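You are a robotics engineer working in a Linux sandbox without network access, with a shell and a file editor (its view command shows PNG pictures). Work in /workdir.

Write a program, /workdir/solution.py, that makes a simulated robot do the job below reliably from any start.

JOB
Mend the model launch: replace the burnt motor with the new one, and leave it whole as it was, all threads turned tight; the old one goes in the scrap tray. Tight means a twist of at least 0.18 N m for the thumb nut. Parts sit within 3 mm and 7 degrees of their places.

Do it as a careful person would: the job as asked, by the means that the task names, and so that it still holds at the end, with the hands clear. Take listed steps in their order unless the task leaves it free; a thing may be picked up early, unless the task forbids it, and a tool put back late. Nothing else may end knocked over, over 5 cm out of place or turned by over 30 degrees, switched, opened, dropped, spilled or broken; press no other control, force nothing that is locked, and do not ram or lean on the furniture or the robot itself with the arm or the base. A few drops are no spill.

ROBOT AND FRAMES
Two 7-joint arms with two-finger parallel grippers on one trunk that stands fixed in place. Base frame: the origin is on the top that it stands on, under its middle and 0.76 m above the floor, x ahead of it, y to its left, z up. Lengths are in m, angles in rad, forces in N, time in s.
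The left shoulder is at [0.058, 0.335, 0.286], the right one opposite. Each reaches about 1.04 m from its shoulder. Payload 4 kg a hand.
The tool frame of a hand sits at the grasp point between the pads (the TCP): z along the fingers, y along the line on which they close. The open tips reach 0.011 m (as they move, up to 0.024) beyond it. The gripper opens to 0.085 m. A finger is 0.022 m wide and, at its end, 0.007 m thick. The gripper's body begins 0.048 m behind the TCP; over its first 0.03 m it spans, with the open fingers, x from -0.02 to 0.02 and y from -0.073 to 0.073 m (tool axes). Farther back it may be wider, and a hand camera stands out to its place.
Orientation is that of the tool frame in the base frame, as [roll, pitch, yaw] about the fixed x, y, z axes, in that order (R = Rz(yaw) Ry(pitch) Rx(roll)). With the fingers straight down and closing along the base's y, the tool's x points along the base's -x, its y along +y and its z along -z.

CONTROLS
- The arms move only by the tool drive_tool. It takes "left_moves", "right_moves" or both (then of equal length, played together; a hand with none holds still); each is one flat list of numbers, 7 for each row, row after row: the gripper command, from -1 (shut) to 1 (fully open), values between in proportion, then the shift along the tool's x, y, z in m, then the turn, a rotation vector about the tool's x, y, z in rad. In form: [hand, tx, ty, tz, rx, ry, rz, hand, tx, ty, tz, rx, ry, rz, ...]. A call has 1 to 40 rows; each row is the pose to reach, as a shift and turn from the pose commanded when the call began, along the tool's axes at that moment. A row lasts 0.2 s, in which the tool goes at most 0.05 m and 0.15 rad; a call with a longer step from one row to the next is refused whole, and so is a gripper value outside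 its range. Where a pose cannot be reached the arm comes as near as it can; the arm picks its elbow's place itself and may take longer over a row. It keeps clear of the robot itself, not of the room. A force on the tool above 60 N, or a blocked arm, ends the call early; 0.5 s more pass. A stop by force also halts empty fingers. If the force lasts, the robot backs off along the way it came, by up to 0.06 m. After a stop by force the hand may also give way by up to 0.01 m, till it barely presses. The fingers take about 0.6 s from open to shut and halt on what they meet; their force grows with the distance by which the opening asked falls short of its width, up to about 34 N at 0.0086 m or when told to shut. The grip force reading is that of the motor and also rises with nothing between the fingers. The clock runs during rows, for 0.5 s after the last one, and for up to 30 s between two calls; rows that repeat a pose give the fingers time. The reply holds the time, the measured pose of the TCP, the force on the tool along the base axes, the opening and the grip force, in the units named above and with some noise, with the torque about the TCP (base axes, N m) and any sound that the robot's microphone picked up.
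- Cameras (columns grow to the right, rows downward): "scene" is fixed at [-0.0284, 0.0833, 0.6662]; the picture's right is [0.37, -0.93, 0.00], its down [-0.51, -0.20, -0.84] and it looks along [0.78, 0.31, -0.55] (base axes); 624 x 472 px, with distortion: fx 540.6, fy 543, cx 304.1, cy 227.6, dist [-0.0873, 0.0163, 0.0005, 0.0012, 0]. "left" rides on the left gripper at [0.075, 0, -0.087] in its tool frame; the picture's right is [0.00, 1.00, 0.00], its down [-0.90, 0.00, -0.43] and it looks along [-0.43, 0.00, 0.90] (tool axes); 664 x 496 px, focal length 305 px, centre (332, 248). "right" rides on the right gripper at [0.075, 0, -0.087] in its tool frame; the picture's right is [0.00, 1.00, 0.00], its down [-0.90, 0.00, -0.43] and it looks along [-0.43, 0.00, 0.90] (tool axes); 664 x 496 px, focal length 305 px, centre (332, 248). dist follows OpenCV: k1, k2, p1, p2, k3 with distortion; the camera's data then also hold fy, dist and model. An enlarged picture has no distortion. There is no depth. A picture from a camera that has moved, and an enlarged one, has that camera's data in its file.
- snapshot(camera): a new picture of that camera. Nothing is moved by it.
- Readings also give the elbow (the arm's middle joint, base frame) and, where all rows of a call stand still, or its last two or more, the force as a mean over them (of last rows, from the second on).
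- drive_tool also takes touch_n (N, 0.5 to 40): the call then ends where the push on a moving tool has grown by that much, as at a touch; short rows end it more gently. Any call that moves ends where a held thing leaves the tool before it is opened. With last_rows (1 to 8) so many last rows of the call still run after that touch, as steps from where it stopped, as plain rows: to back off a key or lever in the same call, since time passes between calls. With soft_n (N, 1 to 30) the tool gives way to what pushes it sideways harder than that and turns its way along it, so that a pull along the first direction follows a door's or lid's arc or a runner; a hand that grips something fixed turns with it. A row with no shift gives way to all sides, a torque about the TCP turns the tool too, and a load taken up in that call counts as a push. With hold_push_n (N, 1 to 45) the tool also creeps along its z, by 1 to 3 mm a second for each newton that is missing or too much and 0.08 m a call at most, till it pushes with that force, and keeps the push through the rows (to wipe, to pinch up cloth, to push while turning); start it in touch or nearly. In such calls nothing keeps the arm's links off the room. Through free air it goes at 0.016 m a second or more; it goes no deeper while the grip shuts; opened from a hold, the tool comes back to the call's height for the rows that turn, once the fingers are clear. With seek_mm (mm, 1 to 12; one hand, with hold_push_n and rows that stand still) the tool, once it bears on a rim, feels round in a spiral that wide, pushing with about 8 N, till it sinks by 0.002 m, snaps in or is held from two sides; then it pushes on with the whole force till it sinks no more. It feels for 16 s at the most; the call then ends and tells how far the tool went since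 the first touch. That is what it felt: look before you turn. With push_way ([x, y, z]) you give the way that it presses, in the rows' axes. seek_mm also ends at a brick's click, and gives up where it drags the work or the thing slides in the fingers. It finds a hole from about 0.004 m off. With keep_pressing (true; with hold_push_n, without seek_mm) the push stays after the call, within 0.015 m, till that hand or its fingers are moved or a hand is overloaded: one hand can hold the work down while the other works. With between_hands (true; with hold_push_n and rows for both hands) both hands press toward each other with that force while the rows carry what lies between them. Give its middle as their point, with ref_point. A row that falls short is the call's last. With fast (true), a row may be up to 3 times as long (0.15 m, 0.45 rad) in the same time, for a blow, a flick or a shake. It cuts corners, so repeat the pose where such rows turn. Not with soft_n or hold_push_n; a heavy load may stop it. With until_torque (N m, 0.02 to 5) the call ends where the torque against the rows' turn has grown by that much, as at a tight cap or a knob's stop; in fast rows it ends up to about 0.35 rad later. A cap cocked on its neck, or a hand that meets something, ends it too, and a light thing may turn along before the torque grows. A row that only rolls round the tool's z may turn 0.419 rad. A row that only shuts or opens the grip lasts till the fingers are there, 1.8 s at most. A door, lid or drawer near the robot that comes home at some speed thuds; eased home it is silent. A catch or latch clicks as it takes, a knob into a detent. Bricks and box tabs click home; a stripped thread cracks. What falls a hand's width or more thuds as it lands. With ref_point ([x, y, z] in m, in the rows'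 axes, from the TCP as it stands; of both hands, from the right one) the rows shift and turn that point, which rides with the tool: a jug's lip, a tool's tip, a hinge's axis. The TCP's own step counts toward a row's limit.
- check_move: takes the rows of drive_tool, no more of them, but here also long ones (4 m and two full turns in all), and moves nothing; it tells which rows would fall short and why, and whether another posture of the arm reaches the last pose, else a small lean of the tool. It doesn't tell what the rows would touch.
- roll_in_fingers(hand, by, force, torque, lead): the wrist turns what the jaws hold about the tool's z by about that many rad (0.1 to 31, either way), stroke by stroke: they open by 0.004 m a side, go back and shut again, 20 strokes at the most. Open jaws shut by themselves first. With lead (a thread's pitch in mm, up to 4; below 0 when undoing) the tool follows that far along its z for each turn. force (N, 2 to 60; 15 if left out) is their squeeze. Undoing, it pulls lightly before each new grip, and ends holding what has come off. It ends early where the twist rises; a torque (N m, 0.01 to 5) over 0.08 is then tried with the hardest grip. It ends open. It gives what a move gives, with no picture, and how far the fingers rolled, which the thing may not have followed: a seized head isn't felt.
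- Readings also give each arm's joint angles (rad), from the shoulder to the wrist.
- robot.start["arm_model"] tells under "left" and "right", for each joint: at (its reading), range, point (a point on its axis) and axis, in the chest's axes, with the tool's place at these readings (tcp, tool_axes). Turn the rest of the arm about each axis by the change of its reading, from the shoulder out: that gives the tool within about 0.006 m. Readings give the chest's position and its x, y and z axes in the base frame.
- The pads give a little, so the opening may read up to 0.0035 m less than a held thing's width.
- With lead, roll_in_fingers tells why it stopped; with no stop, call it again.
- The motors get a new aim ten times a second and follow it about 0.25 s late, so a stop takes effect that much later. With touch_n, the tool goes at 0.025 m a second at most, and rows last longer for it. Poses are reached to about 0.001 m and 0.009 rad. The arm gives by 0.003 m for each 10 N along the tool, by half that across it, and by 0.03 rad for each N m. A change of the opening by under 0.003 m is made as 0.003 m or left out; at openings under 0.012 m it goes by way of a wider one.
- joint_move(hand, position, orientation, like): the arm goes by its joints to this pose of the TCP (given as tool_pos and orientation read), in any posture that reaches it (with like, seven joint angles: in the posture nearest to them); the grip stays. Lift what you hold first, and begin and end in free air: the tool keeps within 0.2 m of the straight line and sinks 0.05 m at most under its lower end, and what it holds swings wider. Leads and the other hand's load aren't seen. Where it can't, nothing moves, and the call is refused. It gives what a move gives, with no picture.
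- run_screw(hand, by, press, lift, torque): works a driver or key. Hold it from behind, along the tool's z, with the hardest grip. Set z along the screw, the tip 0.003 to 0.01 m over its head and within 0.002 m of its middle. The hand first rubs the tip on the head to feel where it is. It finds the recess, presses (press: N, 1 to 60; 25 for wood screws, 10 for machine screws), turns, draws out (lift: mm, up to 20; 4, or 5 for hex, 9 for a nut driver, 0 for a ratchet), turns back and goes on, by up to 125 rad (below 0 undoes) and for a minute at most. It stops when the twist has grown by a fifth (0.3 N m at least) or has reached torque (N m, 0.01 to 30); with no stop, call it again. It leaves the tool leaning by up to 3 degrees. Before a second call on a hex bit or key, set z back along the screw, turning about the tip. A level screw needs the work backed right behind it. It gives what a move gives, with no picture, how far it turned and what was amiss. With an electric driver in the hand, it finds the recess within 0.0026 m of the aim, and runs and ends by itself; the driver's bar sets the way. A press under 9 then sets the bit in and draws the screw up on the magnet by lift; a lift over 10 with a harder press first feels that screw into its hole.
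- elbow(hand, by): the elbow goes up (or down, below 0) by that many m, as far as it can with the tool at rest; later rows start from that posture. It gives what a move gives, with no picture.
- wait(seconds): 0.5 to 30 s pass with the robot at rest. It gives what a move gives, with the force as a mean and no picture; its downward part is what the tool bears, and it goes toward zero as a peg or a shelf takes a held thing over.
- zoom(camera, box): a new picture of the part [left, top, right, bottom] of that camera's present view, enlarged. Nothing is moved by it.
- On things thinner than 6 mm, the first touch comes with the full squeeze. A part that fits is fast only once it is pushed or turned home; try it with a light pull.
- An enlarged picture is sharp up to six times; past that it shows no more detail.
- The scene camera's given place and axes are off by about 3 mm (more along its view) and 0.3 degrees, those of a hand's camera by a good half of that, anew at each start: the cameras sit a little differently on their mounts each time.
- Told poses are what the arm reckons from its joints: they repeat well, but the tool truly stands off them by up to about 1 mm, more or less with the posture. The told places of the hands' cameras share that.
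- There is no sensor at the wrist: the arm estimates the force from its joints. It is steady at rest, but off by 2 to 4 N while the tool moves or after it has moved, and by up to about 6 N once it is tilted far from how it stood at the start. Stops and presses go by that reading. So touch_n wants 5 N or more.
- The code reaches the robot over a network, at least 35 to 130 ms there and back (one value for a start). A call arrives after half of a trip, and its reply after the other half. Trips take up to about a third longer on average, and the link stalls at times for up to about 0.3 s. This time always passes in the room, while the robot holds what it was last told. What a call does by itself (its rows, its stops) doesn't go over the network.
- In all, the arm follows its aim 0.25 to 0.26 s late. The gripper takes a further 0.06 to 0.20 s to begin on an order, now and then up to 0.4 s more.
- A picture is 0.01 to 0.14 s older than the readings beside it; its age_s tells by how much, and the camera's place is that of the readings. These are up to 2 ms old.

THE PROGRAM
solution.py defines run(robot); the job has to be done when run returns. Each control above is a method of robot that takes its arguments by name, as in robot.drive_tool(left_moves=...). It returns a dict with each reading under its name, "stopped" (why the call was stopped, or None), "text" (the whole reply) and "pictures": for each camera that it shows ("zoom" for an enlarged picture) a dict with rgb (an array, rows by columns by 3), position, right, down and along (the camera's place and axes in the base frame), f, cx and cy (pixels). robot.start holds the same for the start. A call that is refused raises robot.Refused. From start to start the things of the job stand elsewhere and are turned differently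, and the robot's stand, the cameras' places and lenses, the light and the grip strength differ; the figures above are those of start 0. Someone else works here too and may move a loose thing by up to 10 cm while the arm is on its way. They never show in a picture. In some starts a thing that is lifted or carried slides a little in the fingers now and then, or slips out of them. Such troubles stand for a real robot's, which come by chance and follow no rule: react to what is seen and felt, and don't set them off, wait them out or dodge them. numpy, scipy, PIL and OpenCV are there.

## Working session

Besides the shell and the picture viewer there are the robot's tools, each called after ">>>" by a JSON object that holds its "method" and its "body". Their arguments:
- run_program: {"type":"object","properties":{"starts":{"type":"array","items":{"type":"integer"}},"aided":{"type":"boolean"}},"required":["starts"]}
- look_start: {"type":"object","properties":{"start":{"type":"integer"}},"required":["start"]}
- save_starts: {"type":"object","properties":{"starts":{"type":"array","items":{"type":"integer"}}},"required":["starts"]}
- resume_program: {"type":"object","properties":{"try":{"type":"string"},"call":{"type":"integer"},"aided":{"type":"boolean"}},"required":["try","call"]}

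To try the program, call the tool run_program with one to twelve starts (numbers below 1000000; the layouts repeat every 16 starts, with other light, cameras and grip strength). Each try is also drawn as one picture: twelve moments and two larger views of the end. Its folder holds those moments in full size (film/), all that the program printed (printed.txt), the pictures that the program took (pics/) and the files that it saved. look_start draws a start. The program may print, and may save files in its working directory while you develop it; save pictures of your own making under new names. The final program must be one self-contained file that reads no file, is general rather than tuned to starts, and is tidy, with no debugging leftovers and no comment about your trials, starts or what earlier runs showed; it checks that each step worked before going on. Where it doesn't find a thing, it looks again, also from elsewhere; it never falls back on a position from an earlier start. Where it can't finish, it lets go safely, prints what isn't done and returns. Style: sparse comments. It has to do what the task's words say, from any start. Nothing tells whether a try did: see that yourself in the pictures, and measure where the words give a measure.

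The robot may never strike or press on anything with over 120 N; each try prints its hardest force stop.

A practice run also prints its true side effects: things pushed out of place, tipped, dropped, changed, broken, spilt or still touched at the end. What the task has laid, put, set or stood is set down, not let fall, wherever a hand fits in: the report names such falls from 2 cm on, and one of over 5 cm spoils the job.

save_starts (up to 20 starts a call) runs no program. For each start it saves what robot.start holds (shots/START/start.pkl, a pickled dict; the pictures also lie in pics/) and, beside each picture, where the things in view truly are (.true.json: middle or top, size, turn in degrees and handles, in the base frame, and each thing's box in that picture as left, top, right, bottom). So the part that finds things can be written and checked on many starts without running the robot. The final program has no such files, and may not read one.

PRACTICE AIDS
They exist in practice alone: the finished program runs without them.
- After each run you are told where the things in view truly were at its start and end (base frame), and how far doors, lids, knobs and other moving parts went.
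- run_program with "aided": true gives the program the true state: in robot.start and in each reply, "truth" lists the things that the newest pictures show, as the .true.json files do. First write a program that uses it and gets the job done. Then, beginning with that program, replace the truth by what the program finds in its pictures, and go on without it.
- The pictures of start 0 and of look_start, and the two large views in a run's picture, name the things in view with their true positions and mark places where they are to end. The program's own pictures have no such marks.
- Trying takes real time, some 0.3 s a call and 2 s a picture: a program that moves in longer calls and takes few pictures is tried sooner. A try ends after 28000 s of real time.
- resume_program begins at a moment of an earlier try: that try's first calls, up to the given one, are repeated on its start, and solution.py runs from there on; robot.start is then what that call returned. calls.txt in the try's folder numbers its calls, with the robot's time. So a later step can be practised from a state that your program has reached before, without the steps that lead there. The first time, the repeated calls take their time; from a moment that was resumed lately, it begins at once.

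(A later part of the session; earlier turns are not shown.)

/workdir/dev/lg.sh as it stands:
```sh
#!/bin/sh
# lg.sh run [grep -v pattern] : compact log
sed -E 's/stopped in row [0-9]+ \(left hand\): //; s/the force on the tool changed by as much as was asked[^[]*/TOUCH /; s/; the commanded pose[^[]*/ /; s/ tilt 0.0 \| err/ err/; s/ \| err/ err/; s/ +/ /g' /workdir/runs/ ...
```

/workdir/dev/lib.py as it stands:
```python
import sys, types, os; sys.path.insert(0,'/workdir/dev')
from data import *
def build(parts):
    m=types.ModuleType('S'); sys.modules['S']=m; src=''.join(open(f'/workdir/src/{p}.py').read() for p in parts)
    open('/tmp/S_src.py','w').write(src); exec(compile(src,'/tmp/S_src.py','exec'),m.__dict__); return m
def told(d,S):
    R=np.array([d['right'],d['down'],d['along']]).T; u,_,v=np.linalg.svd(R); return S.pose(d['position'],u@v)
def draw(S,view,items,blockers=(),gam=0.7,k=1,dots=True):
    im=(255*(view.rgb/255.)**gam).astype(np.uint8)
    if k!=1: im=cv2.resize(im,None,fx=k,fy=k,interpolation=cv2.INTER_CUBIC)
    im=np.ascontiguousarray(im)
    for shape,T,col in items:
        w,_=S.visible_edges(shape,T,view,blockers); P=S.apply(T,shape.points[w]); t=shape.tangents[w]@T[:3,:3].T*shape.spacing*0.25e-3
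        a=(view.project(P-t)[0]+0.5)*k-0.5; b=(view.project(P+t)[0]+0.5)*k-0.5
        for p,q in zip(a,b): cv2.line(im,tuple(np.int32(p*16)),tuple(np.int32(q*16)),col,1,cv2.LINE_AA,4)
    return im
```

```bash
cd /workdir && dev/lg.sh 015_start103 200; cat dev/common.py; cat dev/t_drop.py
```

```text
 0.0 #0 survey 
 9.2 #5 calibrate -> True (0.4 0.0 1.9) 
 25.4 #11 track_boat -> True n3 0.71 at (719.6 495.2 -20.6) yaw 3.5 err (-0.8 0.1 -0.6) tyaw 3.0 ttilt 0 
 25.4 #11 track_boat -> True n3 0.71 at (719.6 495.2 -20.5) yaw 3.5 err (-0.8 0.2 -0.5) tyaw 3.0 ttilt 0 
 25.4 #11 survey -> at (719.6 495.2 -20.5) yaw 3.5 err (-0.8 0.2 -0.5) tyaw 3.0 ttilt 0; at (798.2 319.1 -21.4) yaw -38.3 tilt 0.0 err (-0.8 1.1 -1.4) tyaw 141.0 ttilt 0; at (625.8 284.2 -9.5) yaw -10
 25.4 #11 bring thumb nut -> table ========
 25.4 #11 locate thumb nut
 31.4 #15 track_boat -> True n2 0.81 at (719.7 495.2 -20.6) yaw 3.5 err (-0.7 0.1 -0.6) tyaw 3.0 ttilt 0 
 31.4 #15 spot -> 0.81 at (719.7 495.1 76.6) yaw 3.6 tilt 0.1 err (-0.3 0.1 -0.9) tyaw 3.0 ttilt 0 
 31.4 #15 unscrew 
 35.0 #17 track_boat -> True n1 0.73 at (720.1 495.2 -19.9) yaw 3.5 err (-0.2 0.1 0.1) tyaw 3.0 ttilt 0 
 167.1 #76 close_on -> width 26.9 grip (0.7 0.0 16.8) credit 0.45 
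 168.3 #77 put table
 168.3 #78 feel_grip -> True 0.84 grip (-0.4 0.0 17.3) at (720.4 495.2 93.0) yaw 149.3 tilt 0.7 err (0.4 -0.8 -0.5) tyaw -127.0 ttilt 1 
 175.0 #80 lower -> True aim (669.8 350.3 7.3) lean 1 wrist [53. 37.] off (-0.2 -0.6 0.1) 
 178.3 #82 locate thumb nut
 184.3 #87 spot -> 0.92 at (669.3 350.2 -9.6) yaw 70.8 tilt 0.5 err (0.3 0.2 -0.1) tyaw 132.0 ttilt 0 
 184.3 #87 bring motor clamp -> table ========
 184.3 #87 locate motor clamp
 191.8 #91 track_boat -> True n2 0.76 at (719.5 495.1 -20.0) yaw 3.5 err (-0.9 0.0 -0.0) tyaw 3.0 ttilt 0 
 191.8 #91 spot -> 0.89 at (724.4 495.3 61.9) yaw 3.6 tilt 0.2 err (-0.6 0.3 -0.1) tyaw 3.0 ttilt 0 
 191.8 #91 pick motor clamp (724.4 495.2 78.9) lean 0 wrist [ 76. -10.] width 20 open 29 gap 2.8
 199.0 #93 track_boat -> True n1 0.79 at (719.8 494.9 -19.9) yaw 3.5 err (-0.5 -0.2 0.1) tyaw 3.0 ttilt 0 
 204.7 #96 close_on -> width 19.9 grip (-1.0 0.0 17.3) credit 0.89 
 206.8 #97 put table
 206.8 #98 feel_grip -> True 0.87 grip (-0.9 -0.0 17.0) at (724.1 495.9 87.7) yaw 3.6 tilt 0.1 err (0.1 -0.1 0.7) tyaw 4.0 ttilt 0 
 215.8 #100 STOP drive_tool TOUCH [0.5708, 0.3457, 0.0043] [-1.9, 0.0, 1.4] [0.358, 0.941, 0.66, 1.642, -0.74, 0.822, 0.3] 
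 215.8 #100 lower -> True aim (570.4 345.4 4.2) lean 0 wrist [38. 18.] off (0.4 0.3 0.1) 
 218.4 #102 locate motor clamp
 224.1 #107 spot -> 0.86 at (570.0 345.2 -14.9) yaw 18.6 tilt 0.5 err (-0.0 0.2 0.1) tyaw 19.0 ttilt 0 
 224.1 #107 bring burnt motor -> tray ========
 224.1 #107 locate burnt motor
 232.3 #111 track_boat -> True n2 0.77 at (720.1 495.0 -20.3) yaw 3.5 err (-0.3 -0.1 -0.3) tyaw 3.0 ttilt 0 
 232.3 #111 spot -> 0.57 at (755.3 497.4 45.2) yaw 3.0 tilt 0.5 err (-0.2 -0.2 -0.8) tyaw 3.0 ttilt 0 
 232.3 #111 pick burnt motor (753.8 497.2 61.8) lean 5 wrist [ 69. -11.] width 30 open 39 gap 1.0
 237.8 #113 track_boat -> True n1 0.79 at (720.1 494.9 -19.9) yaw 3.5 err (-0.2 -0.2 0.1) tyaw 3.0 ttilt 0 
 245.3 #119 close_on -> width 30.0 grip (0.3 0.0 16.1) credit 0.48 
 246.9 #120 put tray
 246.9 #121 feel_grip -> True 0.36 grip (0.8 -0.0 15.6) at (755.4 497.2 66.4) yaw 3.2 tilt 0.9 err (-0.2 -0.4 0.5) tyaw 3.0 ttilt 0 
 257.8 #125 lower -> True aim (796.4 317.7 10.9) lean 4 wrist [74. 5.] off (0.9 -0.4 1.1) 
 260.8 #127 locate burnt motor
 266.9 #132 spot -> 0.66 at (798.9 317.8 -3.6) yaw 3.4 tilt 1.0 err (-0.6 0.2 0.5) tyaw 3.0 ttilt 0 
 266.9 #132 bring new motor -> seat ========
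 266.9 #132 locate new motor
 276.1 #136 spot -> 0.75 at (625.6 284.1 -8.9) yaw -104.9 tilt 0.2 err (-0.3 0.8 -0.9) tyaw -105.0 ttilt 0 
 276.1 #136 pick new motor (626.0 285.5 7.7) lean 5 wrist [ 49. -107.] width 30 open 39 gap 4.4
 287.1 #141 close_on -> width 30.0 grip (0.1 0.0 17.1) credit 0.65 
 288.5 #142 put seat
 288.5 #143 feel_grip -> True 0.71 grip (0.6 0.0 16.2) at (626.5 284.9 7.6) yaw -104.4 tilt 1.1 err (-0.4 -0.4 0.7) tyaw -104.0 ttilt 0 
 295.0 #145 feel_grip -> True 0.79 grip (0.8 0.0 15.8) at (755.7 497.2 69.1) yaw 3.5 tilt 0.1 err (0.1 -0.4 1.1) tyaw 3.0 ttilt 1 
 295.0 #146 track_boat -> True n1 0.72 at (719.8 495.1 -19.9) yaw 3.5 err (-0.5 0.0 0.1) tyaw 3.0 ttilt 0 
 299.4 #148 lower -> True aim (753.7 497.2 61.3) lean 4 wrist [ 72. -10.] off (1.3 0.6 1.3) 
 302.5 #150 locate new motor
 308.3 #155 track_boat -> True n2 0.79 at (719.6 495.1 -20.1) yaw 3.5 err (-0.7 0.1 -0.1) tyaw 3.0 ttilt 0 
 308.3 #155 spot -> 0.76 at (755.7 497.8 45.5) yaw 3.5 tilt 0.5 err (-0.8 0.3 -0.5) tyaw 4.0 ttilt 0 
 308.3 #155 bring motor clamp -> seat ========
 308.3 #155 locate motor clamp
 317.7 #159 spot -> 0.86 at (569.7 345.4 -15.4) yaw 18.6 tilt 0.4 err (-0.3 0.4 -0.4) tyaw 19.0 ttilt 0 
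 317.7 #159 pick motor clamp (569.7 345.5 5.1) lean 0 wrist [38. 17.] width 20 open 29 gap 3.7
 326.2 #164 close_on -> width 19.9 grip (-0.3 0.0 20.7) credit 0.97 
 327.6 #165 put seat
 327.6 #166 feel_grip -> True 0.93 grip (-0.4 0.0 21.0) at (569.4 345.5 -0.3) yaw 18.6 tilt 0.7 err (-0.6 0.5 -0.3) tyaw 19.0 ttilt 0 
 333.3 #168 feel_grip -> True 0.88 grip (0.1 -0.0 20.2) at (725.8 495.6 90.8) yaw 3.6 tilt 0.5 err (-0.2 -0.4 0.8) tyaw 4.0 ttilt 0 
 333.3 #169 track_boat -> True n1 0.77 at (719.9 495.0 -19.6) yaw 3.5 err (-0.5 0.0 0.4) tyaw 3.0 ttilt 0 
 340.8 #174 lower -> True aim (724.8 495.5 82.6) lean 1 wrist [ 77. -10.] off (0.5 -0.2 0.0) 
 343.9 #176 locate motor clamp
 350.6 #181 track_boat -> True n2 0.74 at (719.7 495.1 -20.3) yaw 3.5 err (-0.6 0.1 -0.3) tyaw 3.0 ttilt 0 
 350.6 #181 spot -> 0.90 at (725.0 495.1 61.5) yaw 3.7 tilt 0.3 err (0.0 0.1 -0.5) tyaw 4.0 ttilt 0 
 350.6 #181 bring thumb nut -> seat ========
 350.6 #181 locate thumb nut
 358.7 #185 spot -> 0.92 at (669.2 350.4 -9.6) yaw 73.3 tilt 0.2 err (0.2 0.4 -0.1) tyaw 132.0 ttilt 0 
 358.7 #185 pick thumb nut (669.2 350.3 7.3) lean 0 wrist [54. 27.] width 26 open 35 gap 4.4
 370.2 #190 close_on -> width 26.0 grip (0.1 0.0 16.3) credit 0.79 
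 371.6 #191 put seat
 371.6 #192 feel_grip -> True 0.87 grip (-0.2 0.0 15.9) at (669.2 349.9 5.4) yaw 73.0 tilt 0.8 err (0.2 -0.1 -0.1) tyaw 133.0 ttilt 1 
 376.0 #194 feel_grip -> True 0.75 grip (0.0 -0.0 15.6) at (719.5 494.7 97.0) yaw 63.8 tilt 0.2 err (0.5 -0.3 0.5) tyaw 124.0 ttilt 0 
 376.0 #195 track_boat -> True n1 0.72 at (720.1 495.3 -19.7) yaw 3.4 err (-0.2 0.2 0.4) tyaw 3.0 ttilt 0 
 382.6 #200 STOP drive_tool TOUCH [0.7199, 0.4951, 0.0987] [-0.3, 0.5, 1.0] [-0.185, 1.089, 0.204, 0.721, -0.183, 1.34, -0.005] 
 384.3 #201 STOP drive_tool TOUCH [0.7199, 0.4951, 0.0987] [-0.4, 0.4, 1.2] [-0.187, 1.091, 0.201, 0.717, -0.185, 1.344, -0.005] 
 384.3 #201 lower -> False aim (720.1 495.3 93.5) lean 0 wrist [76. 5.] off (-0.2 -0.2 5.2) 
 385.5 #203 feel_grip -> True 0.81 grip (0.2 -0.0 14.5) at (720.5 495.7 98.3) yaw 67.9 tilt 0.2 err (0.5 0.7 0.8) tyaw 133.0 ttilt 0 
 386.5 #205 feel_grip -> True 0.85 grip (-0.0 -0.0 14.8) at (720.0 495.3 95.9) yaw 67.3 tilt 0.3 err (0.0 0.3 0.4) tyaw 129.0 ttilt 1 
 386.5 #206 track_boat -> True n1 0.75 at (719.7 495.2 -19.8) yaw 3.5 err (-0.6 0.1 0.2) tyaw 3.0 ttilt 0 
 392.4 #211 STOP drive_tool TOUCH [0.7198, 0.4952, 0.0987] [-0.3, -0.6, 1.1] [-0.194, 1.096, 0.176, 0.702, -0.159, 1.354, 0.124] 
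 394.1 #212 STOP drive_tool TOUCH [0.7198, 0.4953, 0.0987] [-0.3, -1.7, 1.3] [-0.197, 1.098, 0.173, 0.7, -0.161, 1.358, 0.126] 
 394.1 #212 lower -> False aim (719.2 495.9 92.6) lean 0 wrist [77. -3.] off (0.6 -0.6 6.1) 
 395.3 #214 feel_grip -> True 0.85 grip (-0.1 -0.0 14.8) at (718.3 496.1 96.3) yaw 64.5 tilt 0.1 err (-0.7 0.0 -0.2) tyaw 125.0 ttilt 0 
 396.4 #216 feel_grip -> True 0.87 grip (-0.1 -0.0 14.8) at (718.6 496.0 96.5) yaw 64.1 tilt 0.2 err (-0.4 -0.1 0.0) tyaw 124.0 ttilt 0 
 396.4 #217 track_boat -> True n1 0.74 at (719.4 495.3 -19.7) yaw 3.4 err (0.0 0.3 0.3) tyaw 3.0 ttilt 0 
 402.7 #222 STOP drive_tool TOUCH [0.7197, 0.4952, 0.0988] [0.1, -0.2, 1.7] [-0.195, 1.107, 0.173, 0.679, -0.154, 1.377, 0.129] 
 404.6 #223 STOP drive_tool TOUCH [0.7195, 0.4952, 0.0987] [-0.5, -0.2, 0.7] [-0.197, 1.098, 0.169, 0.7, -0.154, 1.358, 0.136] 
 404.6 #223 lower -> False aim (719.4 494.5 92.7) lean 0 wrist [77. -4.] off (0.1 0.7 6.0) 
 405.8 #225 feel_grip -> True 0.85 grip (-0.1 -0.0 14.7) at (719.8 494.4 96.4) yaw 63.0 tilt 0.4 err (-0.2 0.4 -0.1) tyaw 123.0 ttilt 0 
 406.8 #227 feel_grip -> True 0.86 grip (-0.1 -0.0 14.7) at (719.8 494.3 96.2) yaw 63.5 tilt 0.3 err (-0.2 0.3 0.7) tyaw 124.0 ttilt 0 
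 406.8 #228 track_boat -> True n1 0.73 at (718.5 494.8 -19.9) yaw 3.5 err (0.2 -0.3 0.1) tyaw 4.0 ttilt 0 
 412.9 #233 STOP drive_tool TOUCH [0.7188, 0.4947, 0.0986] [-2.6, 0.7, -1.4] [-0.195, 1.105, 0.173, 0.682, -0.15, 1.375, 0.122] 
 414.8 #234 STOP drive_tool TOUCH [0.7188, 0.4948, 0.0986] [-1.1, 0.3, 1.1] [-0.195, 1.101, 0.171, 0.691, -0.152, 1.37, 0.124] 
 414.8 #234 lower -> False aim (719.5 495.3 92.5) lean 1 wrist [78. -3.] off (-0.7 -0.5 6.1) 
 416.8 #236 feel_grip -> True 0.86 grip (-0.1 -0.0 14.7) at (719.0 495.7 95.8) yaw 63.5 tilt 0.6 err (0.1 -0.3 0.3) tyaw 123.0 ttilt 0 
 426.0 #239 STOP drive_tool TOUCH [0.6547, 0.3506, 0.0058] [-1.2, 0.3, 2.0] [0.082, 1.007, 0.25, 1.258, -0.278, 0.922, -0.482] 
 426.0 #239 lower -> True aim (654.9 350.4 4.6) lean 1 wrist [52. 39.] off (-0.2 0.2 1.2) 
 428.6 #241 locate thumb nut
 435.0 #246 spot -> 0.92 at (654.2 350.3 -10.0) yaw 4.6 tilt 0.1 err (0.1 0.3 -0.5) tyaw 154.0 ttilt 0 
 435.0 #246 pick thumb nut (654.2 350.3 6.9) lean 0 wrist [ 51. -132.] width 26 open 35 gap 4.4
 454.3 #256 close_on -> width 24.8 grip (-0.6 0.0 16.0) credit 0.87 
 455.7 #257 put seat
 455.7 #258 feel_grip -> True 0.89 grip (-0.8 -0.0 15.0) at (655.2 351.4 6.9) yaw 10.4 tilt 0.2 err (0.2 0.4 0.4) tyaw 163.0 ttilt 0 
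 460.8 #260 feel_grip -> True 0.83 grip (-0.6 -0.0 14.6) at (718.7 494.2 96.8) yaw 154.8 tilt 0.3 err (-0.3 0.2 0.3) tyaw -54.0 ttilt 0 
 460.8 #261 track_boat -> True n1 0.74 at (718.4 494.9 -19.6) yaw 3.5 err (0.0 -0.1 0.4) tyaw 3.0 ttilt 0 
 467.1 #266 STOP drive_tool TOUCH [0.7187, 0.495, 0.0987] [-0.2, 0.2, 1.1] [-0.229, 1.1, 0.059, 0.689, -0.051, 1.363, 0.072] 
 468.8 #267 STOP drive_tool TOUCH [0.7186, 0.495, 0.0987] [-0.1, -0.6, 1.3] [-0.229, 1.093, 0.059, 0.707, -0.054, 1.347, 0.065] 
 468.8 #267 lower -> False aim (719.0 495.0 92.6) lean 0 wrist [77. -2.] off (-0.4 -0.0 6.1) 
 470.0 #269 feel_grip -> True 0.82 grip (-0.6 0.0 14.6) at (718.3 495.3 96.0) yaw 153.6 tilt 0.2 err (0.3 0.3 0.5) tyaw -56.0 ttilt 0 
 471.0 #271 feel_grip -> True 0.82 grip (-0.6 -0.0 14.6) at (718.5 495.4 96.3) yaw 153.3 tilt 0.1 err (0.5 0.3 0.8) tyaw -57.0 ttilt 0 
 471.0 #272 track_boat -> True n1 0.72 at (717.5 495.0 -19.6) yaw 3.4 err (0.2 -0.1 0.4) tyaw 3.0 ttilt 0 
 477.2 #277 STOP drive_tool TOUCH [0.7181, 0.495, 0.0985] [0.3, -1.2, 2.0] [-0.229, 1.089, 0.058, 0.716, -0.049, 1.34, 0.08] 
 479.0 #278 STOP drive_tool TOUCH [0.7182, 0.495, 0.0985] [-1.6, -1.2, 2.1] [-0.229, 1.094, 0.059, 0.703, -0.051, 1.351, 0.073] 
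 479.0 #278 lower -> False aim (717.6 495.7 92.6) lean 1 wrist [77. -3.] off (0.6 -0.7 5.9) 
 480.4 #280 feel_grip -> True 0.85 grip (-0.6 -0.0 14.6) at (717.4 495.8 96.6) yaw 153.5 tilt 0.3 err (0.4 -0.2 0.1) tyaw -56.0 ttilt 0 
 481.4 #282 feel_grip -> True 0.85 grip (-0.6 -0.0 14.7) at (717.5 495.8 96.6) yaw 153.5 tilt 0.3 err (0.5 -0.2 0.1) tyaw -56.0 ttilt 0 
 481.4 #283 track_boat -> True n1 0.72 at (717.2 494.9 -20.0) yaw 3.5 err (-0.2 -0.1 -0.0) tyaw 3.0 ttilt 0 
 487.7 #288 STOP drive_tool TOUCH [0.7178, 0.4948, 0.0986] [-0.7, -0.6, 1.1] [-0.23, 1.105, 0.058, 0.679, -0.052, 1.375, 0.073] 
 489.4 #289 STOP drive_tool TOUCH [0.7177, 0.4948, 0.0985] [0.1, -0.3, 2.0] [-0.229, 1.1, 0.059, 0.689, -0.051, 1.365, 0.072] 
 489.4 #289 lower -> False aim (717.8 494.1 92.2) lean 1 wrist [78. -2.] off (-0.1 0.7 6.3) 
 490.6 #291 feel_grip -> True 0.83 grip (-0.6 0.0 14.6) at (716.8 494.8 96.7) yaw 153.0 tilt 0.3 err (-0.2 0.8 0.2) tyaw -57.0 ttilt 0 
 491.6 #293 feel_grip -> True 0.82 grip (-0.6 0.0 14.6) at (716.7 494.8 96.4) yaw 152.9 tilt 0.3 err (-0.3 0.8 0.9) tyaw -57.0 ttilt 0 
 491.6 #294 track_boat -> True n1 0.71 at (716.5 494.7 -19.7) yaw 3.5 err (0.2 0.7 0.3) tyaw 3.0 ttilt 0 
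 497.7 #299 STOP drive_tool TOUCH [0.7182, 0.4955, 0.1012] [-0.8, -1.0, 1.7] [-0.227, 1.112, 0.063, 0.656, -0.051, 1.398, 0.061] 
 499.5 #300 STOP drive_tool TOUCH [0.7181, 0.4951, 0.1009] [-2.0, -0.6, 1.3] [-0.227, 1.11, 0.061, 0.66, -0.049, 1.395, 0.07] 
 499.5 #300 lower -> False aim (718.1 495.4 92.4) lean 1 wrist [78. -2.] off (-0.0 -0.3 8.5) 
 500.9 #302 feel_grip -> True 0.84 grip (-0.6 -0.0 14.6) at (716.8 495.5 97.2) yaw 153.5 tilt 0.2 err (-0.2 0.5 0.7) tyaw -56.0 ttilt 0 
 508.9 #304 STOP drive_tool TOUCH [0.6556, 0.3504, 0.0053] [-1.4, 0.2, 2.3] [0.035, 1.005, 0.154, 1.246, -0.175, 0.916, -0.562] 
 508.9 #304 lower -> True aim (655.3 350.7 4.5) lean 1 wrist [52. 39.] off (0.3 -0.3 0.8) 
 511.6 #306 locate thumb nut
 517.6 #311 spot -> 0.90 at (654.9 349.8 -9.8) yaw -147.5 tilt 0.2 err (-0.1 -0.2 -0.3) tyaw -26.0 ttilt 0 
 517.6 #311 pick thumb nut (655.0 349.8 7.1) lean 0 wrist [ 51. -104.] width 26 open 35 gap 4.4
 533.2 #318 close_on -> width 26.0 grip (-0.4 0.0 16.9) credit 0.85 
 534.6 #319 put seat
 534.6 #320 feel_grip -> True 0.83 grip (0.1 -0.0 16.5) at (655.1 350.6 5.3) yaw -146.9 tilt 0.2 err (0.1 0.6 -0.2) tyaw -27.0 ttilt 0 
 539.4 #322 feel_grip -> True 0.77 grip (0.5 -0.0 16.0) at (716.1 495.7 97.3) yaw -26.4 tilt 0.1 err (0.2 0.7 0.8) tyaw 94.0 ttilt 0 
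 539.4 #323 track_boat -> True n1 0.73 at (716.7 495.3 -19.4) yaw 3.6 err (0.3 1.3 0.6) tyaw 3.0 ttilt 0 
 545.6 #328 STOP drive_tool TOUCH [0.7164, 0.4962, 0.1024] [0.2, -1.4, 1.4] [-0.246, 1.08, 0.009, 0.723, -0.007, 1.339, -0.059] 
 547.7 #329 STOP drive_tool TOUCH [0.7162, 0.4946, 0.0991] [0.3, -0.7, 0.7] [-0.246, 1.082, 0.007, 0.73, -0.009, 1.332, -0.058] 
 547.7 #329 lower -> False aim (716.2 495.2 94.2) lean 0 wrist [76. 4.] off (-0.0 -0.6 4.9) 
 548.9 #331 feel_grip -> True 0.79 grip (0.4 -0.0 14.9) at (716.3 495.8 97.0) yaw -30.0 tilt 0.2 err (0.3 -0.2 0.5) tyaw 84.0 ttilt 0 
 549.9 #333 feel_grip -> True 0.81 grip (0.2 -0.0 15.1) at (716.2 495.6 96.4) yaw -30.6 tilt 0.2 err (0.2 -0.4 0.9) tyaw 88.0 ttilt 0 
 549.9 #334 track_boat -> True n1 0.75 at (716.6 494.3 -19.7) yaw 3.5 err (0.3 0.3 0.3) tyaw 3.0 ttilt 0 
 556.3 #339 STOP drive_tool TOUCH [0.7159, 0.4945, 0.0991] [-0.3, -0.3, 1.8] [-0.239, 1.079, 0.033, 0.735, -0.033, 1.328, -0.192] 
 558.1 #340 STOP drive_tool TOUCH [0.7159, 0.4945, 0.0991] [-0.3, -0.1, 1.8] [-0.239, 1.079, 0.033, 0.735, -0.033, 1.328, -0.192] 
 558.1 #340 lower -> False aim (715.9 495.0 93.0) lean 0 wrist [76. 12.] off (-0.0 -0.5 6.1) 
 559.3 #342 feel_grip -> True 0.82 grip (0.1 -0.0 15.2) at (716.1 494.5 96.3) yaw -27.3 tilt 0.1 err (-0.9 0.5 -1.2) tyaw 92.0 ttilt 0 
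 560.5 #344 feel_grip -> True 0.83 grip (0.1 -0.0 15.2) at (716.2 494.6 96.7) yaw -26.7 tilt 0.3 err (0.2 0.6 0.2) tyaw 93.0 ttilt 0 
 560.5 #345 track_boat -> True n1 0.73 at (714.8 494.4 -20.2) yaw 3.7 err (0.4 0.4 -0.2) tyaw 4.0 ttilt 0 
 566.6 #350 STOP drive_tool TOUCH [0.7146, 0.4938, 0.0991] [-0.8, 0.9, 2.0] [-0.237, 1.087, 0.038, 0.717, -0.038, 1.349, -0.213] 
 568.3 #351 STOP drive_tool TOUCH [0.7146, 0.4938, 0.0991] [-0.5, 1.3, 1.9] [-0.237, 1.087, 0.038, 0.717, -0.038, 1.351, -0.211] 
< truncated lines 156-362 >
....2 0.6 0.7) tyaw -88.0 ttilt 0 
1070.0 #754 track_boat -> True n1 0.64 at (694.8 493.7 -19.3) yaw 4.0 err (1.5 0.8 0.7) tyaw 4.0 ttilt 0 
1075.9 #759 STOP drive_tool TOUCH [0.6945, 0.493, 0.1036] [-0.7, 0.2, 1.5] [-0.25, 1.019, 0.005, 0.853, 0.0, 1.281, -0.19] 
1077.6 #760 STOP drive_tool TOUCH [0.6941, 0.4929, 0.1032] [-1.0, 0.1, 1.1] [-0.25, 1.019, 0.005, 0.855, -0.002, 1.279, -0.19] 
1077.6 #760 lower -> False aim (694.2 493.3 94.7) lean 1 wrist [73. 12.] off (-0.1 -0.4 8.5) 
1078.8 #762 feel_grip -> True 0.85 grip (0.8 -0.0 16.5) at (695.7 493.6 97.3) yaw 93.8 tilt 0.1 err (-0.3 -0.4 0.8) tyaw -87.0 ttilt 0 
1079.8 #764 feel_grip -> True 0.84 grip (0.8 0.0 16.5) at (695.6 493.7 96.9) yaw 93.7 tilt 0.1 err (0.6 -0.3 0.4) tyaw -87.0 ttilt 0 
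1079.8 #765 track_boat -> True n1 0.74 at (693.6 493.1 -19.7) yaw 4.0 err (0.3 0.2 0.3) tyaw 4.0 ttilt 0 
1086.5 #770 STOP drive_tool TOUCH [0.6929, 0.4928, 0.1005] [1.3, 0.6, 1.0] [-0.25, 1.014, 0.007, 0.874, -0.002, 1.262, -0.19] 
1088.3 #771 STOP drive_tool TOUCH [0.6929, 0.4928, 0.1005] [0.8, -0.3, 1.1] [-0.248, 1.016, 0.009, 0.873, -0.003, 1.264, -0.197] 
1088.3 #771 lower -> False aim (692.5 493.4 94.4) lean 1 wrist [72. 12.] off (0.4 -0.6 6.1) 
1089.5 #773 feel_grip -> True 0.85 grip (0.7 0.0 16.5) at (692.6 493.6 95.4) yaw 94.0 tilt 0.2 err (-0.4 -0.4 -0.1) tyaw -86.0 ttilt 0 
1090.5 #775 feel_grip -> True 0.85 grip (0.8 0.0 16.5) at (693.0 493.6 96.5) yaw 94.0 err (-0.0 0.6 1.0) tyaw -86.0 ttilt 0 
1090.5 #776 track_boat -> True n1 0.73 at (692.3 493.0 -19.7) yaw 3.9 err (-0.1 0.1 0.3) tyaw 4.0 ttilt 0 
1096.8 #781 STOP drive_tool TOUCH [0.6916, 0.4924, 0.1004] [0.8, 0.9, 0.8] [-0.248, 1.014, 0.01, 0.873, -0.005, 1.267, -0.195] 
1098.5 #782 STOP drive_tool TOUCH [0.6916, 0.4924, 0.1004] [0.6, 0.6, 0.8] [-0.248, 1.016, 0.009, 0.873, -0.003, 1.267, -0.188] 
1098.5 #782 lower -> False aim (691.7 491.8 94.4) lean 1 wrist [72. 12.] off (-0.1 0.6 6.0) 
1099.7 #784 feel_grip -> True 0.87 grip (0.7 0.0 16.5) at (692.6 491.9 96.6) yaw 94.1 tilt 0.1 err (-0.4 -0.1 0.1) tyaw -86.0 ttilt 0 
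1100.8 #786 feel_grip -> True 0.88 grip (0.7 0.0 16.5) at (692.6 491.9 96.5) yaw 94.1 tilt 0.1 err (-0.4 -0.1 -0.0) tyaw -86.0 ttilt 0 
1100.8 #787 track_boat -> True n1 0.74 at (692.2 492.6 -19.9) yaw 4.1 err (-0.1 -0.3 0.1) tyaw 4.0 ttilt 0 
1106.9 #792 STOP drive_tool TOUCH [0.6915, 0.4924, 0.1004] [0.3, 0.0, 1.6] [-0.244, 1.012, 0.014, 0.878, 0.0, 1.262, -0.192] 
1108.6 #793 STOP drive_tool TOUCH [0.6915, 0.4924, 0.1004] [0.4, 0.0, 1.3] [-0.243, 1.016, 0.016, 0.871, -0.003, 1.269, -0.199] 
1108.6 #793 lower -> False aim (692.5 492.8 94.3) lean 1 wrist [72. 12.] off (-1.0 -0.4 6.1) 
1109.8 #795 feel_grip -> True 0.88 grip (0.7 0.0 16.5) at (692.5 492.5 97.1) yaw 93.9 tilt 0.3 err (-0.5 0.5 -0.4) tyaw -86.0 ttilt 0 
1117.4 #797 STOP drive_tool TOUCH [0.6702, 0.3492, 0.0073] [0.8, -0.3, 2.5] [0.017, 1.035, 0.124, 1.162, -0.145, 0.976, -0.85] 
1117.4 #797 lower -> True aim (669.5 349.8 6.5) lean 1 wrist [56. 54.] off (0.7 -0.6 0.8) 
1120.0 #799 locate thumb nut
1125.7 #804 spot -> 0.90 at (669.9 349.7 -9.2) yaw 124.7 tilt 0.3 err (-0.1 -0.3 0.3) tyaw -56.0 ttilt 0 
1125.7 #804 pick thumb nut (670.0 349.7 7.7) lean 0 wrist [54. 49.] width 26 open 35 gap 4.4
1140.0 #813 close_on -> width 25.2 grip (0.4 0.0 16.5) credit 0.80 
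1141.4 #814 put seat
1141.4 #815 feel_grip -> True 0.90 grip (-0.4 0.0 15.7) at (669.0 349.1 6.4) yaw 119.0 tilt 1.3 err (-0.1 0.1 -0.1) tyaw -65.0 ttilt 2 
1146.2 #817 feel_grip -> True 0.88 grip (-0.4 0.0 15.7) at (691.4 492.7 96.2) yaw 91.3 tilt 0.4 err (0.4 -0.3 0.7) tyaw -89.0 ttilt 1 
1146.2 #818 track_boat -> True n1 0.74 at (691.2 492.7 -19.7) yaw 3.9 err (-0.1 -0.3 0.3) tyaw 4.0 ttilt 0 
1152.5 #823 STOP drive_tool TOUCH [0.6914, 0.4933, 0.0994] [0.8, 0.4, 0.1] [-0.253, 0.997, 0.012, 0.918, -0.017, 1.218, -0.218] 
1154.3 #824 STOP drive_tool TOUCH [0.6913, 0.4933, 0.0993] [0.6, 0.2, -0.1] [-0.255, 0.99, 0.01, 0.932, -0.019, 1.204, -0.216] 
1154.3 #824 lower -> False aim (691.3 493.1 93.6) lean 1 wrist [69. 13.] off (-0.0 0.2 5.7) 
1155.5 #826 feel_grip -> True 0.86 grip (-0.4 0.0 15.5) at (690.7 492.4 96.6) yaw 94.0 tilt 0.8 err (-0.3 0.3 0.1) tyaw -86.0 ttilt 1 
1156.5 #828 feel_grip -> True 0.86 grip (-0.4 0.0 15.5) at (691.0 492.5 96.9) yaw 94.0 tilt 0.1 err (0.0 0.5 0.4) tyaw -86.0 ttilt 0 
1156.5 #829 track_boat -> True n1 0.73 at (690.6 492.8 -19.8) yaw 3.8 err (0.3 0.8 0.2) tyaw 4.0 ttilt 0 
1162.5 #834 STOP drive_tool TOUCH [0.6902, 0.4929, 0.0994] [1.1, -0.2, 0.9] [-0.253, 0.986, 0.012, 0.939, -0.019, 1.199, -0.215] 
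1164.3 #835 STOP drive_tool TOUCH [0.6902, 0.4929, 0.0994] [0.5, -0.2, 1.3] [-0.253, 0.988, 0.012, 0.935, -0.019, 1.204, -0.215] 
1164.3 #835 lower -> False aim (690.1 493.7 93.4) lean 1 wrist [69. 13.] off (0.1 -0.8 6.0) 
1165.5 #837 feel_grip -> True 0.83 grip (-0.5 0.0 15.5) at (690.4 493.8 96.7) yaw 93.5 tilt 0.6 err (0.4 -0.2 0.2) tyaw -87.0 ttilt 0 
1166.5 #839 feel_grip -> True 0.83 grip (-0.4 0.0 15.5) at (690.4 493.6 96.6) yaw 93.5 tilt 0.5 err (0.4 0.5 0.1) tyaw -87.0 ttilt 0 
1166.5 #840 track_boat -> True n1 0.73 at (689.9 492.9 -19.9) yaw 3.8 err (-0.5 -0.1 0.1) tyaw 4.0 ttilt 0 
1172.8 #845 STOP drive_tool TOUCH [0.6901, 0.493, 0.0991] [-0.2, -0.2, 0.6] [-0.257, 0.988, 0.009, 0.934, -0.021, 1.206, -0.204] 
1174.5 #846 STOP drive_tool TOUCH [0.6901, 0.493, 0.0991] [-0.1, -0.1, 0.8] [-0.257, 0.988, 0.012, 0.935, -0.023, 1.206, -0.211] 
1174.5 #846 lower -> False aim (689.9 492.3 93.3) lean 1 wrist [68. 13.] off (0.2 0.7 5.8) 
1175.8 #848 feel_grip -> True 0.84 grip (-0.4 0.0 15.5) at (689.6 492.5 96.1) yaw 94.2 tilt 0.3 err (-0.4 0.5 -0.4) tyaw -86.0 ttilt 0 
1176.8 #850 feel_grip -> True 0.86 grip (-0.4 0.0 15.5) at (689.6 492.8 96.3) yaw 93.7 tilt 0.4 err (-0.3 0.8 0.8) tyaw -86.0 ttilt 0 
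1176.8 #851 track_boat -> True n1 0.74 at (689.0 492.8 -19.6) yaw 3.9 err (-0.4 0.8 0.4) tyaw 4.0 ttilt 0 
1183.1 #856 STOP drive_tool TOUCH [0.6888, 0.4927, 0.0992] [0.1, -2.4, 0.5] [-0.257, 0.986, 0.012, 0.939, -0.024, 1.204, -0.209] 
1184.8 #857 STOP drive_tool TOUCH [0.6888, 0.4927, 0.0992] [-0.9, -2.8, 1.6] [-0.255, 0.986, 0.014, 0.939, -0.024, 1.204, -0.209] 
1184.8 #857 lower -> False aim (689.8 493.5 93.4) lean 1 wrist [68. 13.] off (-1.0 -0.8 5.8) 
1186.0 #859 feel_grip -> True 0.83 grip (-0.4 0.0 15.4) at (689.4 493.9 96.8) yaw 93.9 tilt 0.6 err (0.4 -0.1 -0.7) tyaw -86.0 ttilt 1 
1194.4 #862 STOP drive_tool TOUCH [0.6693, 0.3497, 0.006] [0.5, 0.3, 0.7] [0.037, 1.011, 0.141, 1.227, -0.148, 0.897, -0.862] 
1194.4 #862 lower -> True aim (669.5 350.5 5.4) lean 1 wrist [51. 56.] off (-0.2 -0.8 0.6) 
1197.2 #864 locate thumb nut
1203.5 #869 spot -> 0.88 at (669.4 349.5 -10.1) yaw 62.8 tilt 0.2 err (-0.6 0.5 -0.6) tyaw -57.0 ttilt 0 
1203.5 #869 pick thumb nut (669.5 349.5 6.8) lean 0 wrist [ 54. -133.] width 26 open 35 gap 4.4
1222.8 #879 close_on -> width 24.8 grip (-0.2 0.0 16.0) credit 0.86 
1224.2 #880 put seat
1224.2 #881 feel_grip -> True 0.84 grip (0.4 0.0 15.4) at (669.6 349.7 6.6) yaw 57.7 tilt 0.3 err (-0.4 0.7 0.1) tyaw -65.0 ttilt 0 
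1229.6 #883 feel_grip -> True 0.83 grip (0.5 -0.0 15.2) at (688.9 493.1 96.7) yaw -147.8 tilt 0.3 err (-0.1 0.1 0.2) tyaw 91.0 ttilt 0 
1229.6 #884 track_boat -> True n1 0.76 at (688.1 493.1 -19.7) yaw 3.9 err (-0.2 0.1 0.3) tyaw 4.0 ttilt 0 
1236.2 #889 STOP drive_tool TOUCH [0.6876, 0.4927, 0.099] [2.3, 0.1, 1.0] [-0.279, 1.004, -0.056, 0.906, 0.044, 1.243, -0.213] 
1237.9 #890 STOP drive_tool TOUCH [0.6876, 0.4927, 0.099] [1.2, 0.3, 1.3] [-0.279, 1.004, -0.052, 0.906, 0.042, 1.243, -0.222] 
1237.9 #890 lower -> False aim (687.7 493.0 93.1) lean 1 wrist [71. 12.] off (-0.1 -0.3 5.9) 
1239.3 #892 feel_grip -> True 0.81 grip (0.5 -0.0 15.1) at (687.6 493.6 97.3) yaw -146.8 tilt 0.7 err (-0.4 0.5 0.8) tyaw 93.0 ttilt 1 
1240.3 #894 feel_grip -> True 0.81 grip (0.5 -0.0 15.2) at (687.7 493.2 96.7) yaw -146.3 tilt 0.6 err (-0.3 0.2 0.2) tyaw 93.0 ttilt 1 
1240.3 #895 track_boat -> True n1 0.75 at (687.2 492.7 -19.9) yaw 3.9 err (-0.2 -0.2 0.1) tyaw 4.0 ttilt 0 
1246.7 #900 STOP drive_tool TOUCH [0.6866, 0.4926, 0.099] [0.6, -0.3, 1.0] [-0.278, 1.009, -0.051, 0.894, 0.037, 1.258, -0.222] 
1248.4 #901 STOP drive_tool TOUCH [0.6864, 0.4926, 0.0989] [1.4, 0.1, 1.1] [-0.278, 1.0, -0.049, 0.915, 0.037, 1.237, -0.227] 
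1248.4 #901 lower -> False aim (686.2 493.3 92.9) lean 1 wrist [71. 12.] off (0.2 -0.7 6.0) 
1249.6 #903 feel_grip -> True 0.83 grip (0.5 -0.0 15.1) at (686.1 493.0 96.3) yaw -146.0 tilt 0.2 err (-0.9 0.0 -0.2) tyaw 94.0 ttilt 0 
1250.7 #905 feel_grip -> True 0.82 grip (0.5 -0.0 15.1) at (687.1 493.4 96.6) yaw -146.0 tilt 0.1 err (0.1 0.4 0.1) tyaw 94.0 ttilt 0 
1250.7 #906 track_boat -> True n1 0.73 at (684.4 492.6 -19.8) yaw 3.8 err (0.0 0.6 0.2) tyaw 4.0 ttilt 0 
1256.9 #911 STOP drive_tool TOUCH [0.6835, 0.4918, 0.0987] [0.5, -0.4, 1.1] [-0.278, 0.995, -0.049, 0.925, 0.038, 1.234, -0.218] 
1258.6 #912 STOP drive_tool TOUCH [0.6835, 0.4918, 0.0987] [1.3, 0.1, 2.0] [-0.276, 0.995, -0.045, 0.927, 0.037, 1.234, -0.225] 
1258.6 #912 lower -> False aim (683.9 491.6 92.9) lean 1 wrist [70. 12.] off (-0.4 0.2 5.8) 
1259.8 #914 feel_grip -> True 0.81 grip (0.5 -0.0 15.0) at (683.9 492.6 96.7) yaw -145.9 tilt 0.3 err (-0.1 0.6 0.2) tyaw 94.0 ttilt 0 
1261.0 #916 feel_grip -> True 0.80 grip (0.5 -0.0 15.1) at (684.0 492.1 96.4) yaw -146.4 tilt 0.3 err (-0.0 0.1 -0.1) tyaw 93.0 ttilt 0 
1261.0 #917 track_boat -> True n1 0.72 at (683.9 491.8 -19.9) yaw 3.9 err (0.6 -0.2 0.1) tyaw 4.0 ttilt 0 
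1267.0 #922 STOP drive_tool TOUCH [0.6844, 0.4927, 0.102] [0.4, 0.4, 1.3] [-0.276, 0.991, -0.044, 0.92, 0.033, 1.239, -0.223] 
1268.7 #923 STOP drive_tool TOUCH [0.6845, 0.4927, 0.102] [1.0, 0.7, 1.0] [-0.276, 0.991, -0.042, 0.92, 0.033, 1.239, -0.223] 
1268.7 #923 lower -> False aim (684.4 492.2 92.7) lean 1 wrist [70. 12.] off (0.1 0.5 9.3) 
1269.7 #925 feel_grip -> True 0.83 grip (0.5 -0.0 15.0) at (683.7 492.2 96.4) yaw -146.3 tilt 0.4 err (-0.3 0.2 -0.1) tyaw 93.0 ttilt 1 
1277.7 #927 lower -> True aim (669.4 350.0 5.0) lean 1 wrist [54. 54.] off (0.2 0.1 1.0) 
Stopped, as the thumb nut could not be brought to the seat. Not done: tighten the thumb nut.
1286.4 #931 END
from lib import *
import time
np.set_printoptions(suppress=True,precision=2,linewidth=200)
MOUNTS=pickle.load(open('/workdir/dev/mounts.pkl','rb'))
def setup(parts=('a_head','b_shape','c_view')):
    S=build(list(parts))
    return S
def shapes(S):
    return {'launch hull':S.boat_shape(),'scrap tray':S.tray_shape(),'thumb nut':S.nut_shape(),'motor clamp':S.clamp_shape(),
            'burnt motor':S.motor_shape(S.CHARRED,None),'new motor':S.motor_shape(S.STEEL,S.RED)}
OFF={'launch hull':[-.0157,0,-.05],'scrap tray':[0,0,-.014],'thumb nut':[0,0,.0025],'motor clamp':[0,0,0],'burnt motor':[-.0075,0,0],'new motor':[-.0075,0,0]}
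def truth_pose(S,t):
    R=S.rot(t['yaw']*S.DEG*S.Z)@S.rot(t.get('tilt',0)*S.DEG*S.X)
    c=t['centre'] if 'centre' in t else [t['top'][0],t['top'][1],-0.006]
    return S.pose(c,R)@S.pose(OFF[t['name']])
ALL=('a_head','b_shape','c_view','d_hand','e_bench','f_job')
class FakeRobot:
    Refused=type('Refused',(Exception,),{})
    def __init__(s): s.start=pickle.load(open('/workdir/shots/0/start.pkl','rb'))
def replay(S,run,ns,D=None):
    """worker in the state of the last picture, and the views with these call numbers"""
    D=D or load(run); ds=[d for d in D if d['n'] in ns]; w=S.Worker(FakeRobot()); d=ds[-1]; b=w.bench
    N={t.name:t for t in (b.boat,b.tray,*b.parts)}
    for n,T in d['poses'].items(): N[n].pose=T
    if b.boat.pose is not None: b.table=b.boat.pose[2,3]
    w.mount,w.white=d['mount'],d['white']; vs=[]
    for d in ds:
        w.hand.width=d['width']; w.hand.pose=w.hand.aim=d['tool']; w.held=N.get(d['held']); w.grip=d['grip']; vs.append(w.view(d,d['tool']))
    return w,N,vs,ds
from common import *
S=setup(); M=shapes(S); DEG=S.DEG; X,Y,Z=np.eye(3); rot=S.rot
def turns(yaw,pitches,rolls): return [rot(a*DEG*Z)@rot(b*DEG*Y)@rot(c*DEG*X) for a in range(0,360,yaw) for b in pitches for c in rolls]
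TURNS={'thumb nut':[np.eye(3),rot(np.pi*X)]+turns(20,(25,45,67,90,113,135,155),(0,)),
 'motor clamp':[R for R in turns(10,(-24,-12,0,12,24),range(0,180,30)) if S.heading(R)>=-1e-6 and S.heading(R)<3.1],
 'burnt motor':turns(15,(-20,0,20),range(0,180,45))+turns(45,(-90,),(0,))}
TURNS['new motor']=TURNS['burnt motor']; MARK={'thumb nut':2,'motor clamp':1,'burnt motor':4,'new motor':0}
print({k:len(v) for k,v in TURNS.items()})
def places(n,vs,centre,rad,bl,table):
    pl=np.r_[centre[:2],table+0.053]+S.grid(4,rad,rad,48)
    gap=pl[:,2]-table
    for sh,U in bl:
        loc=S.apply(S.inv(U),pl); near=(loc>sh.hull.min(0)-.025).all(1)&(loc<sh.hull.max(0)+.025).all(1)
        gap[near]=np.minimum(gap[near],sh.distance(loc[near].astype(np.float32)))
    pl=pl[(gap>0.003)&(gap<0.022)]
    tot=np.zeros(len(pl)); cnt=np.zeros(len(pl))
    for v in vs:
        px=v.f/v.project(np.r_[centre[:2],table+0.03])[1]*1e-3
        layer=cv2.GaussianBlur(v.colours[MARK[n]],(0,0),3*px)
        if n=='new motor': layer=cv2.dilate(layer,np.ones((int(36*px),)*2))*cv2.GaussianBlur(v.colours[3],(0,0),3*px)
        ok=v.shows(pl); tot+=ok*v.read(layer,pl); cnt+=ok
    sc=tot/np.maximum(cnt,2); return pl[np.argsort(-sc)[:1500]]
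rng=np.random.default_rng(0); ims=[]; lab=[]; RES={}
for s in [int(a) for a in sys.argv[1:]] or range(100,112):
    D=load(f'014_start{s}'); m=MOUNTS[s]; d=D[0]
    P={n:truth_pose(S,t) for n,t in d['truth'].items() if n in M}
    v=S.View(d,d['tool']@m); B=P['launch hull']; pts=S.apply(B,S.grid(5,120,130,0)); pts=pts[v.shows(pts,[(M['launch hull'],B)])]; c=v.read(v.rgb,pts)+1.; white=np.median(c/c[:,1:2],0)
    for n in TURNS:
        ds=[d for d in D if d['tag'].startswith(('drop '+n,'parked '+n)) and not d['tag'].endswith('over')]
        if not ds: continue
        vs=[S.View(d,d['tool']@m,[(S.gripper_shape(85),d['tool'])],white) for d in ds]; tr=ds[-1]['truth']; t0=time.time()
        for k,t in tr.items():
            if k in M and t.get('tilt',0) in (0,180): P[k]=truth_pose(S,t)
        bl=[(M[k],P[k]) for k in P if k!=n]; t=tr[n]
        pl=places(n,vs,np.array(t['centre'])+rng.uniform(-.04,.04,3),110,bl,-0.02); t1=time.time()
        c,T=S.search(M[n],vs,TURNS[n],pl,3,(10,10,10,20,20,20),bl); P[n]=T; RES[s,n]=T
        e=((T@S.inv(S.pose(OFF[n])))[:3,3]-t['centre'])*1e3; tilt=np.degrees(S.angle(T[:3,2],Z))
        te=abs(tilt-t['tilt']) if n=='thumb nut' else min(abs(tilt-t['tilt']),abs(180-tilt-t['tilt']))
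        ye=0 if n=='thumb nut' else np.degrees(S.wrap(S.heading(T)-t['yaw']*DEG))
        bad=np.abs(e).max()>2.5 or te>5 or abs(ye)>5
        print(s,n,f"c {c:.2f} sup {S.support(M[n],T,vs,bl)[0]:.2f} lik {S.likeness(M[n],T,vs,bl):.2f} e {e} tilt {t['tilt']} {te:.0f} yaw {ye:.0f} {t1-t0:.1f}+{time.time()-t1:.1f}s",'BAD'*int(bad),flush=True)
pickle.dump(RES,open('/tmp/res%s.pkl'%sys.argv[1:2],'wb'))
```

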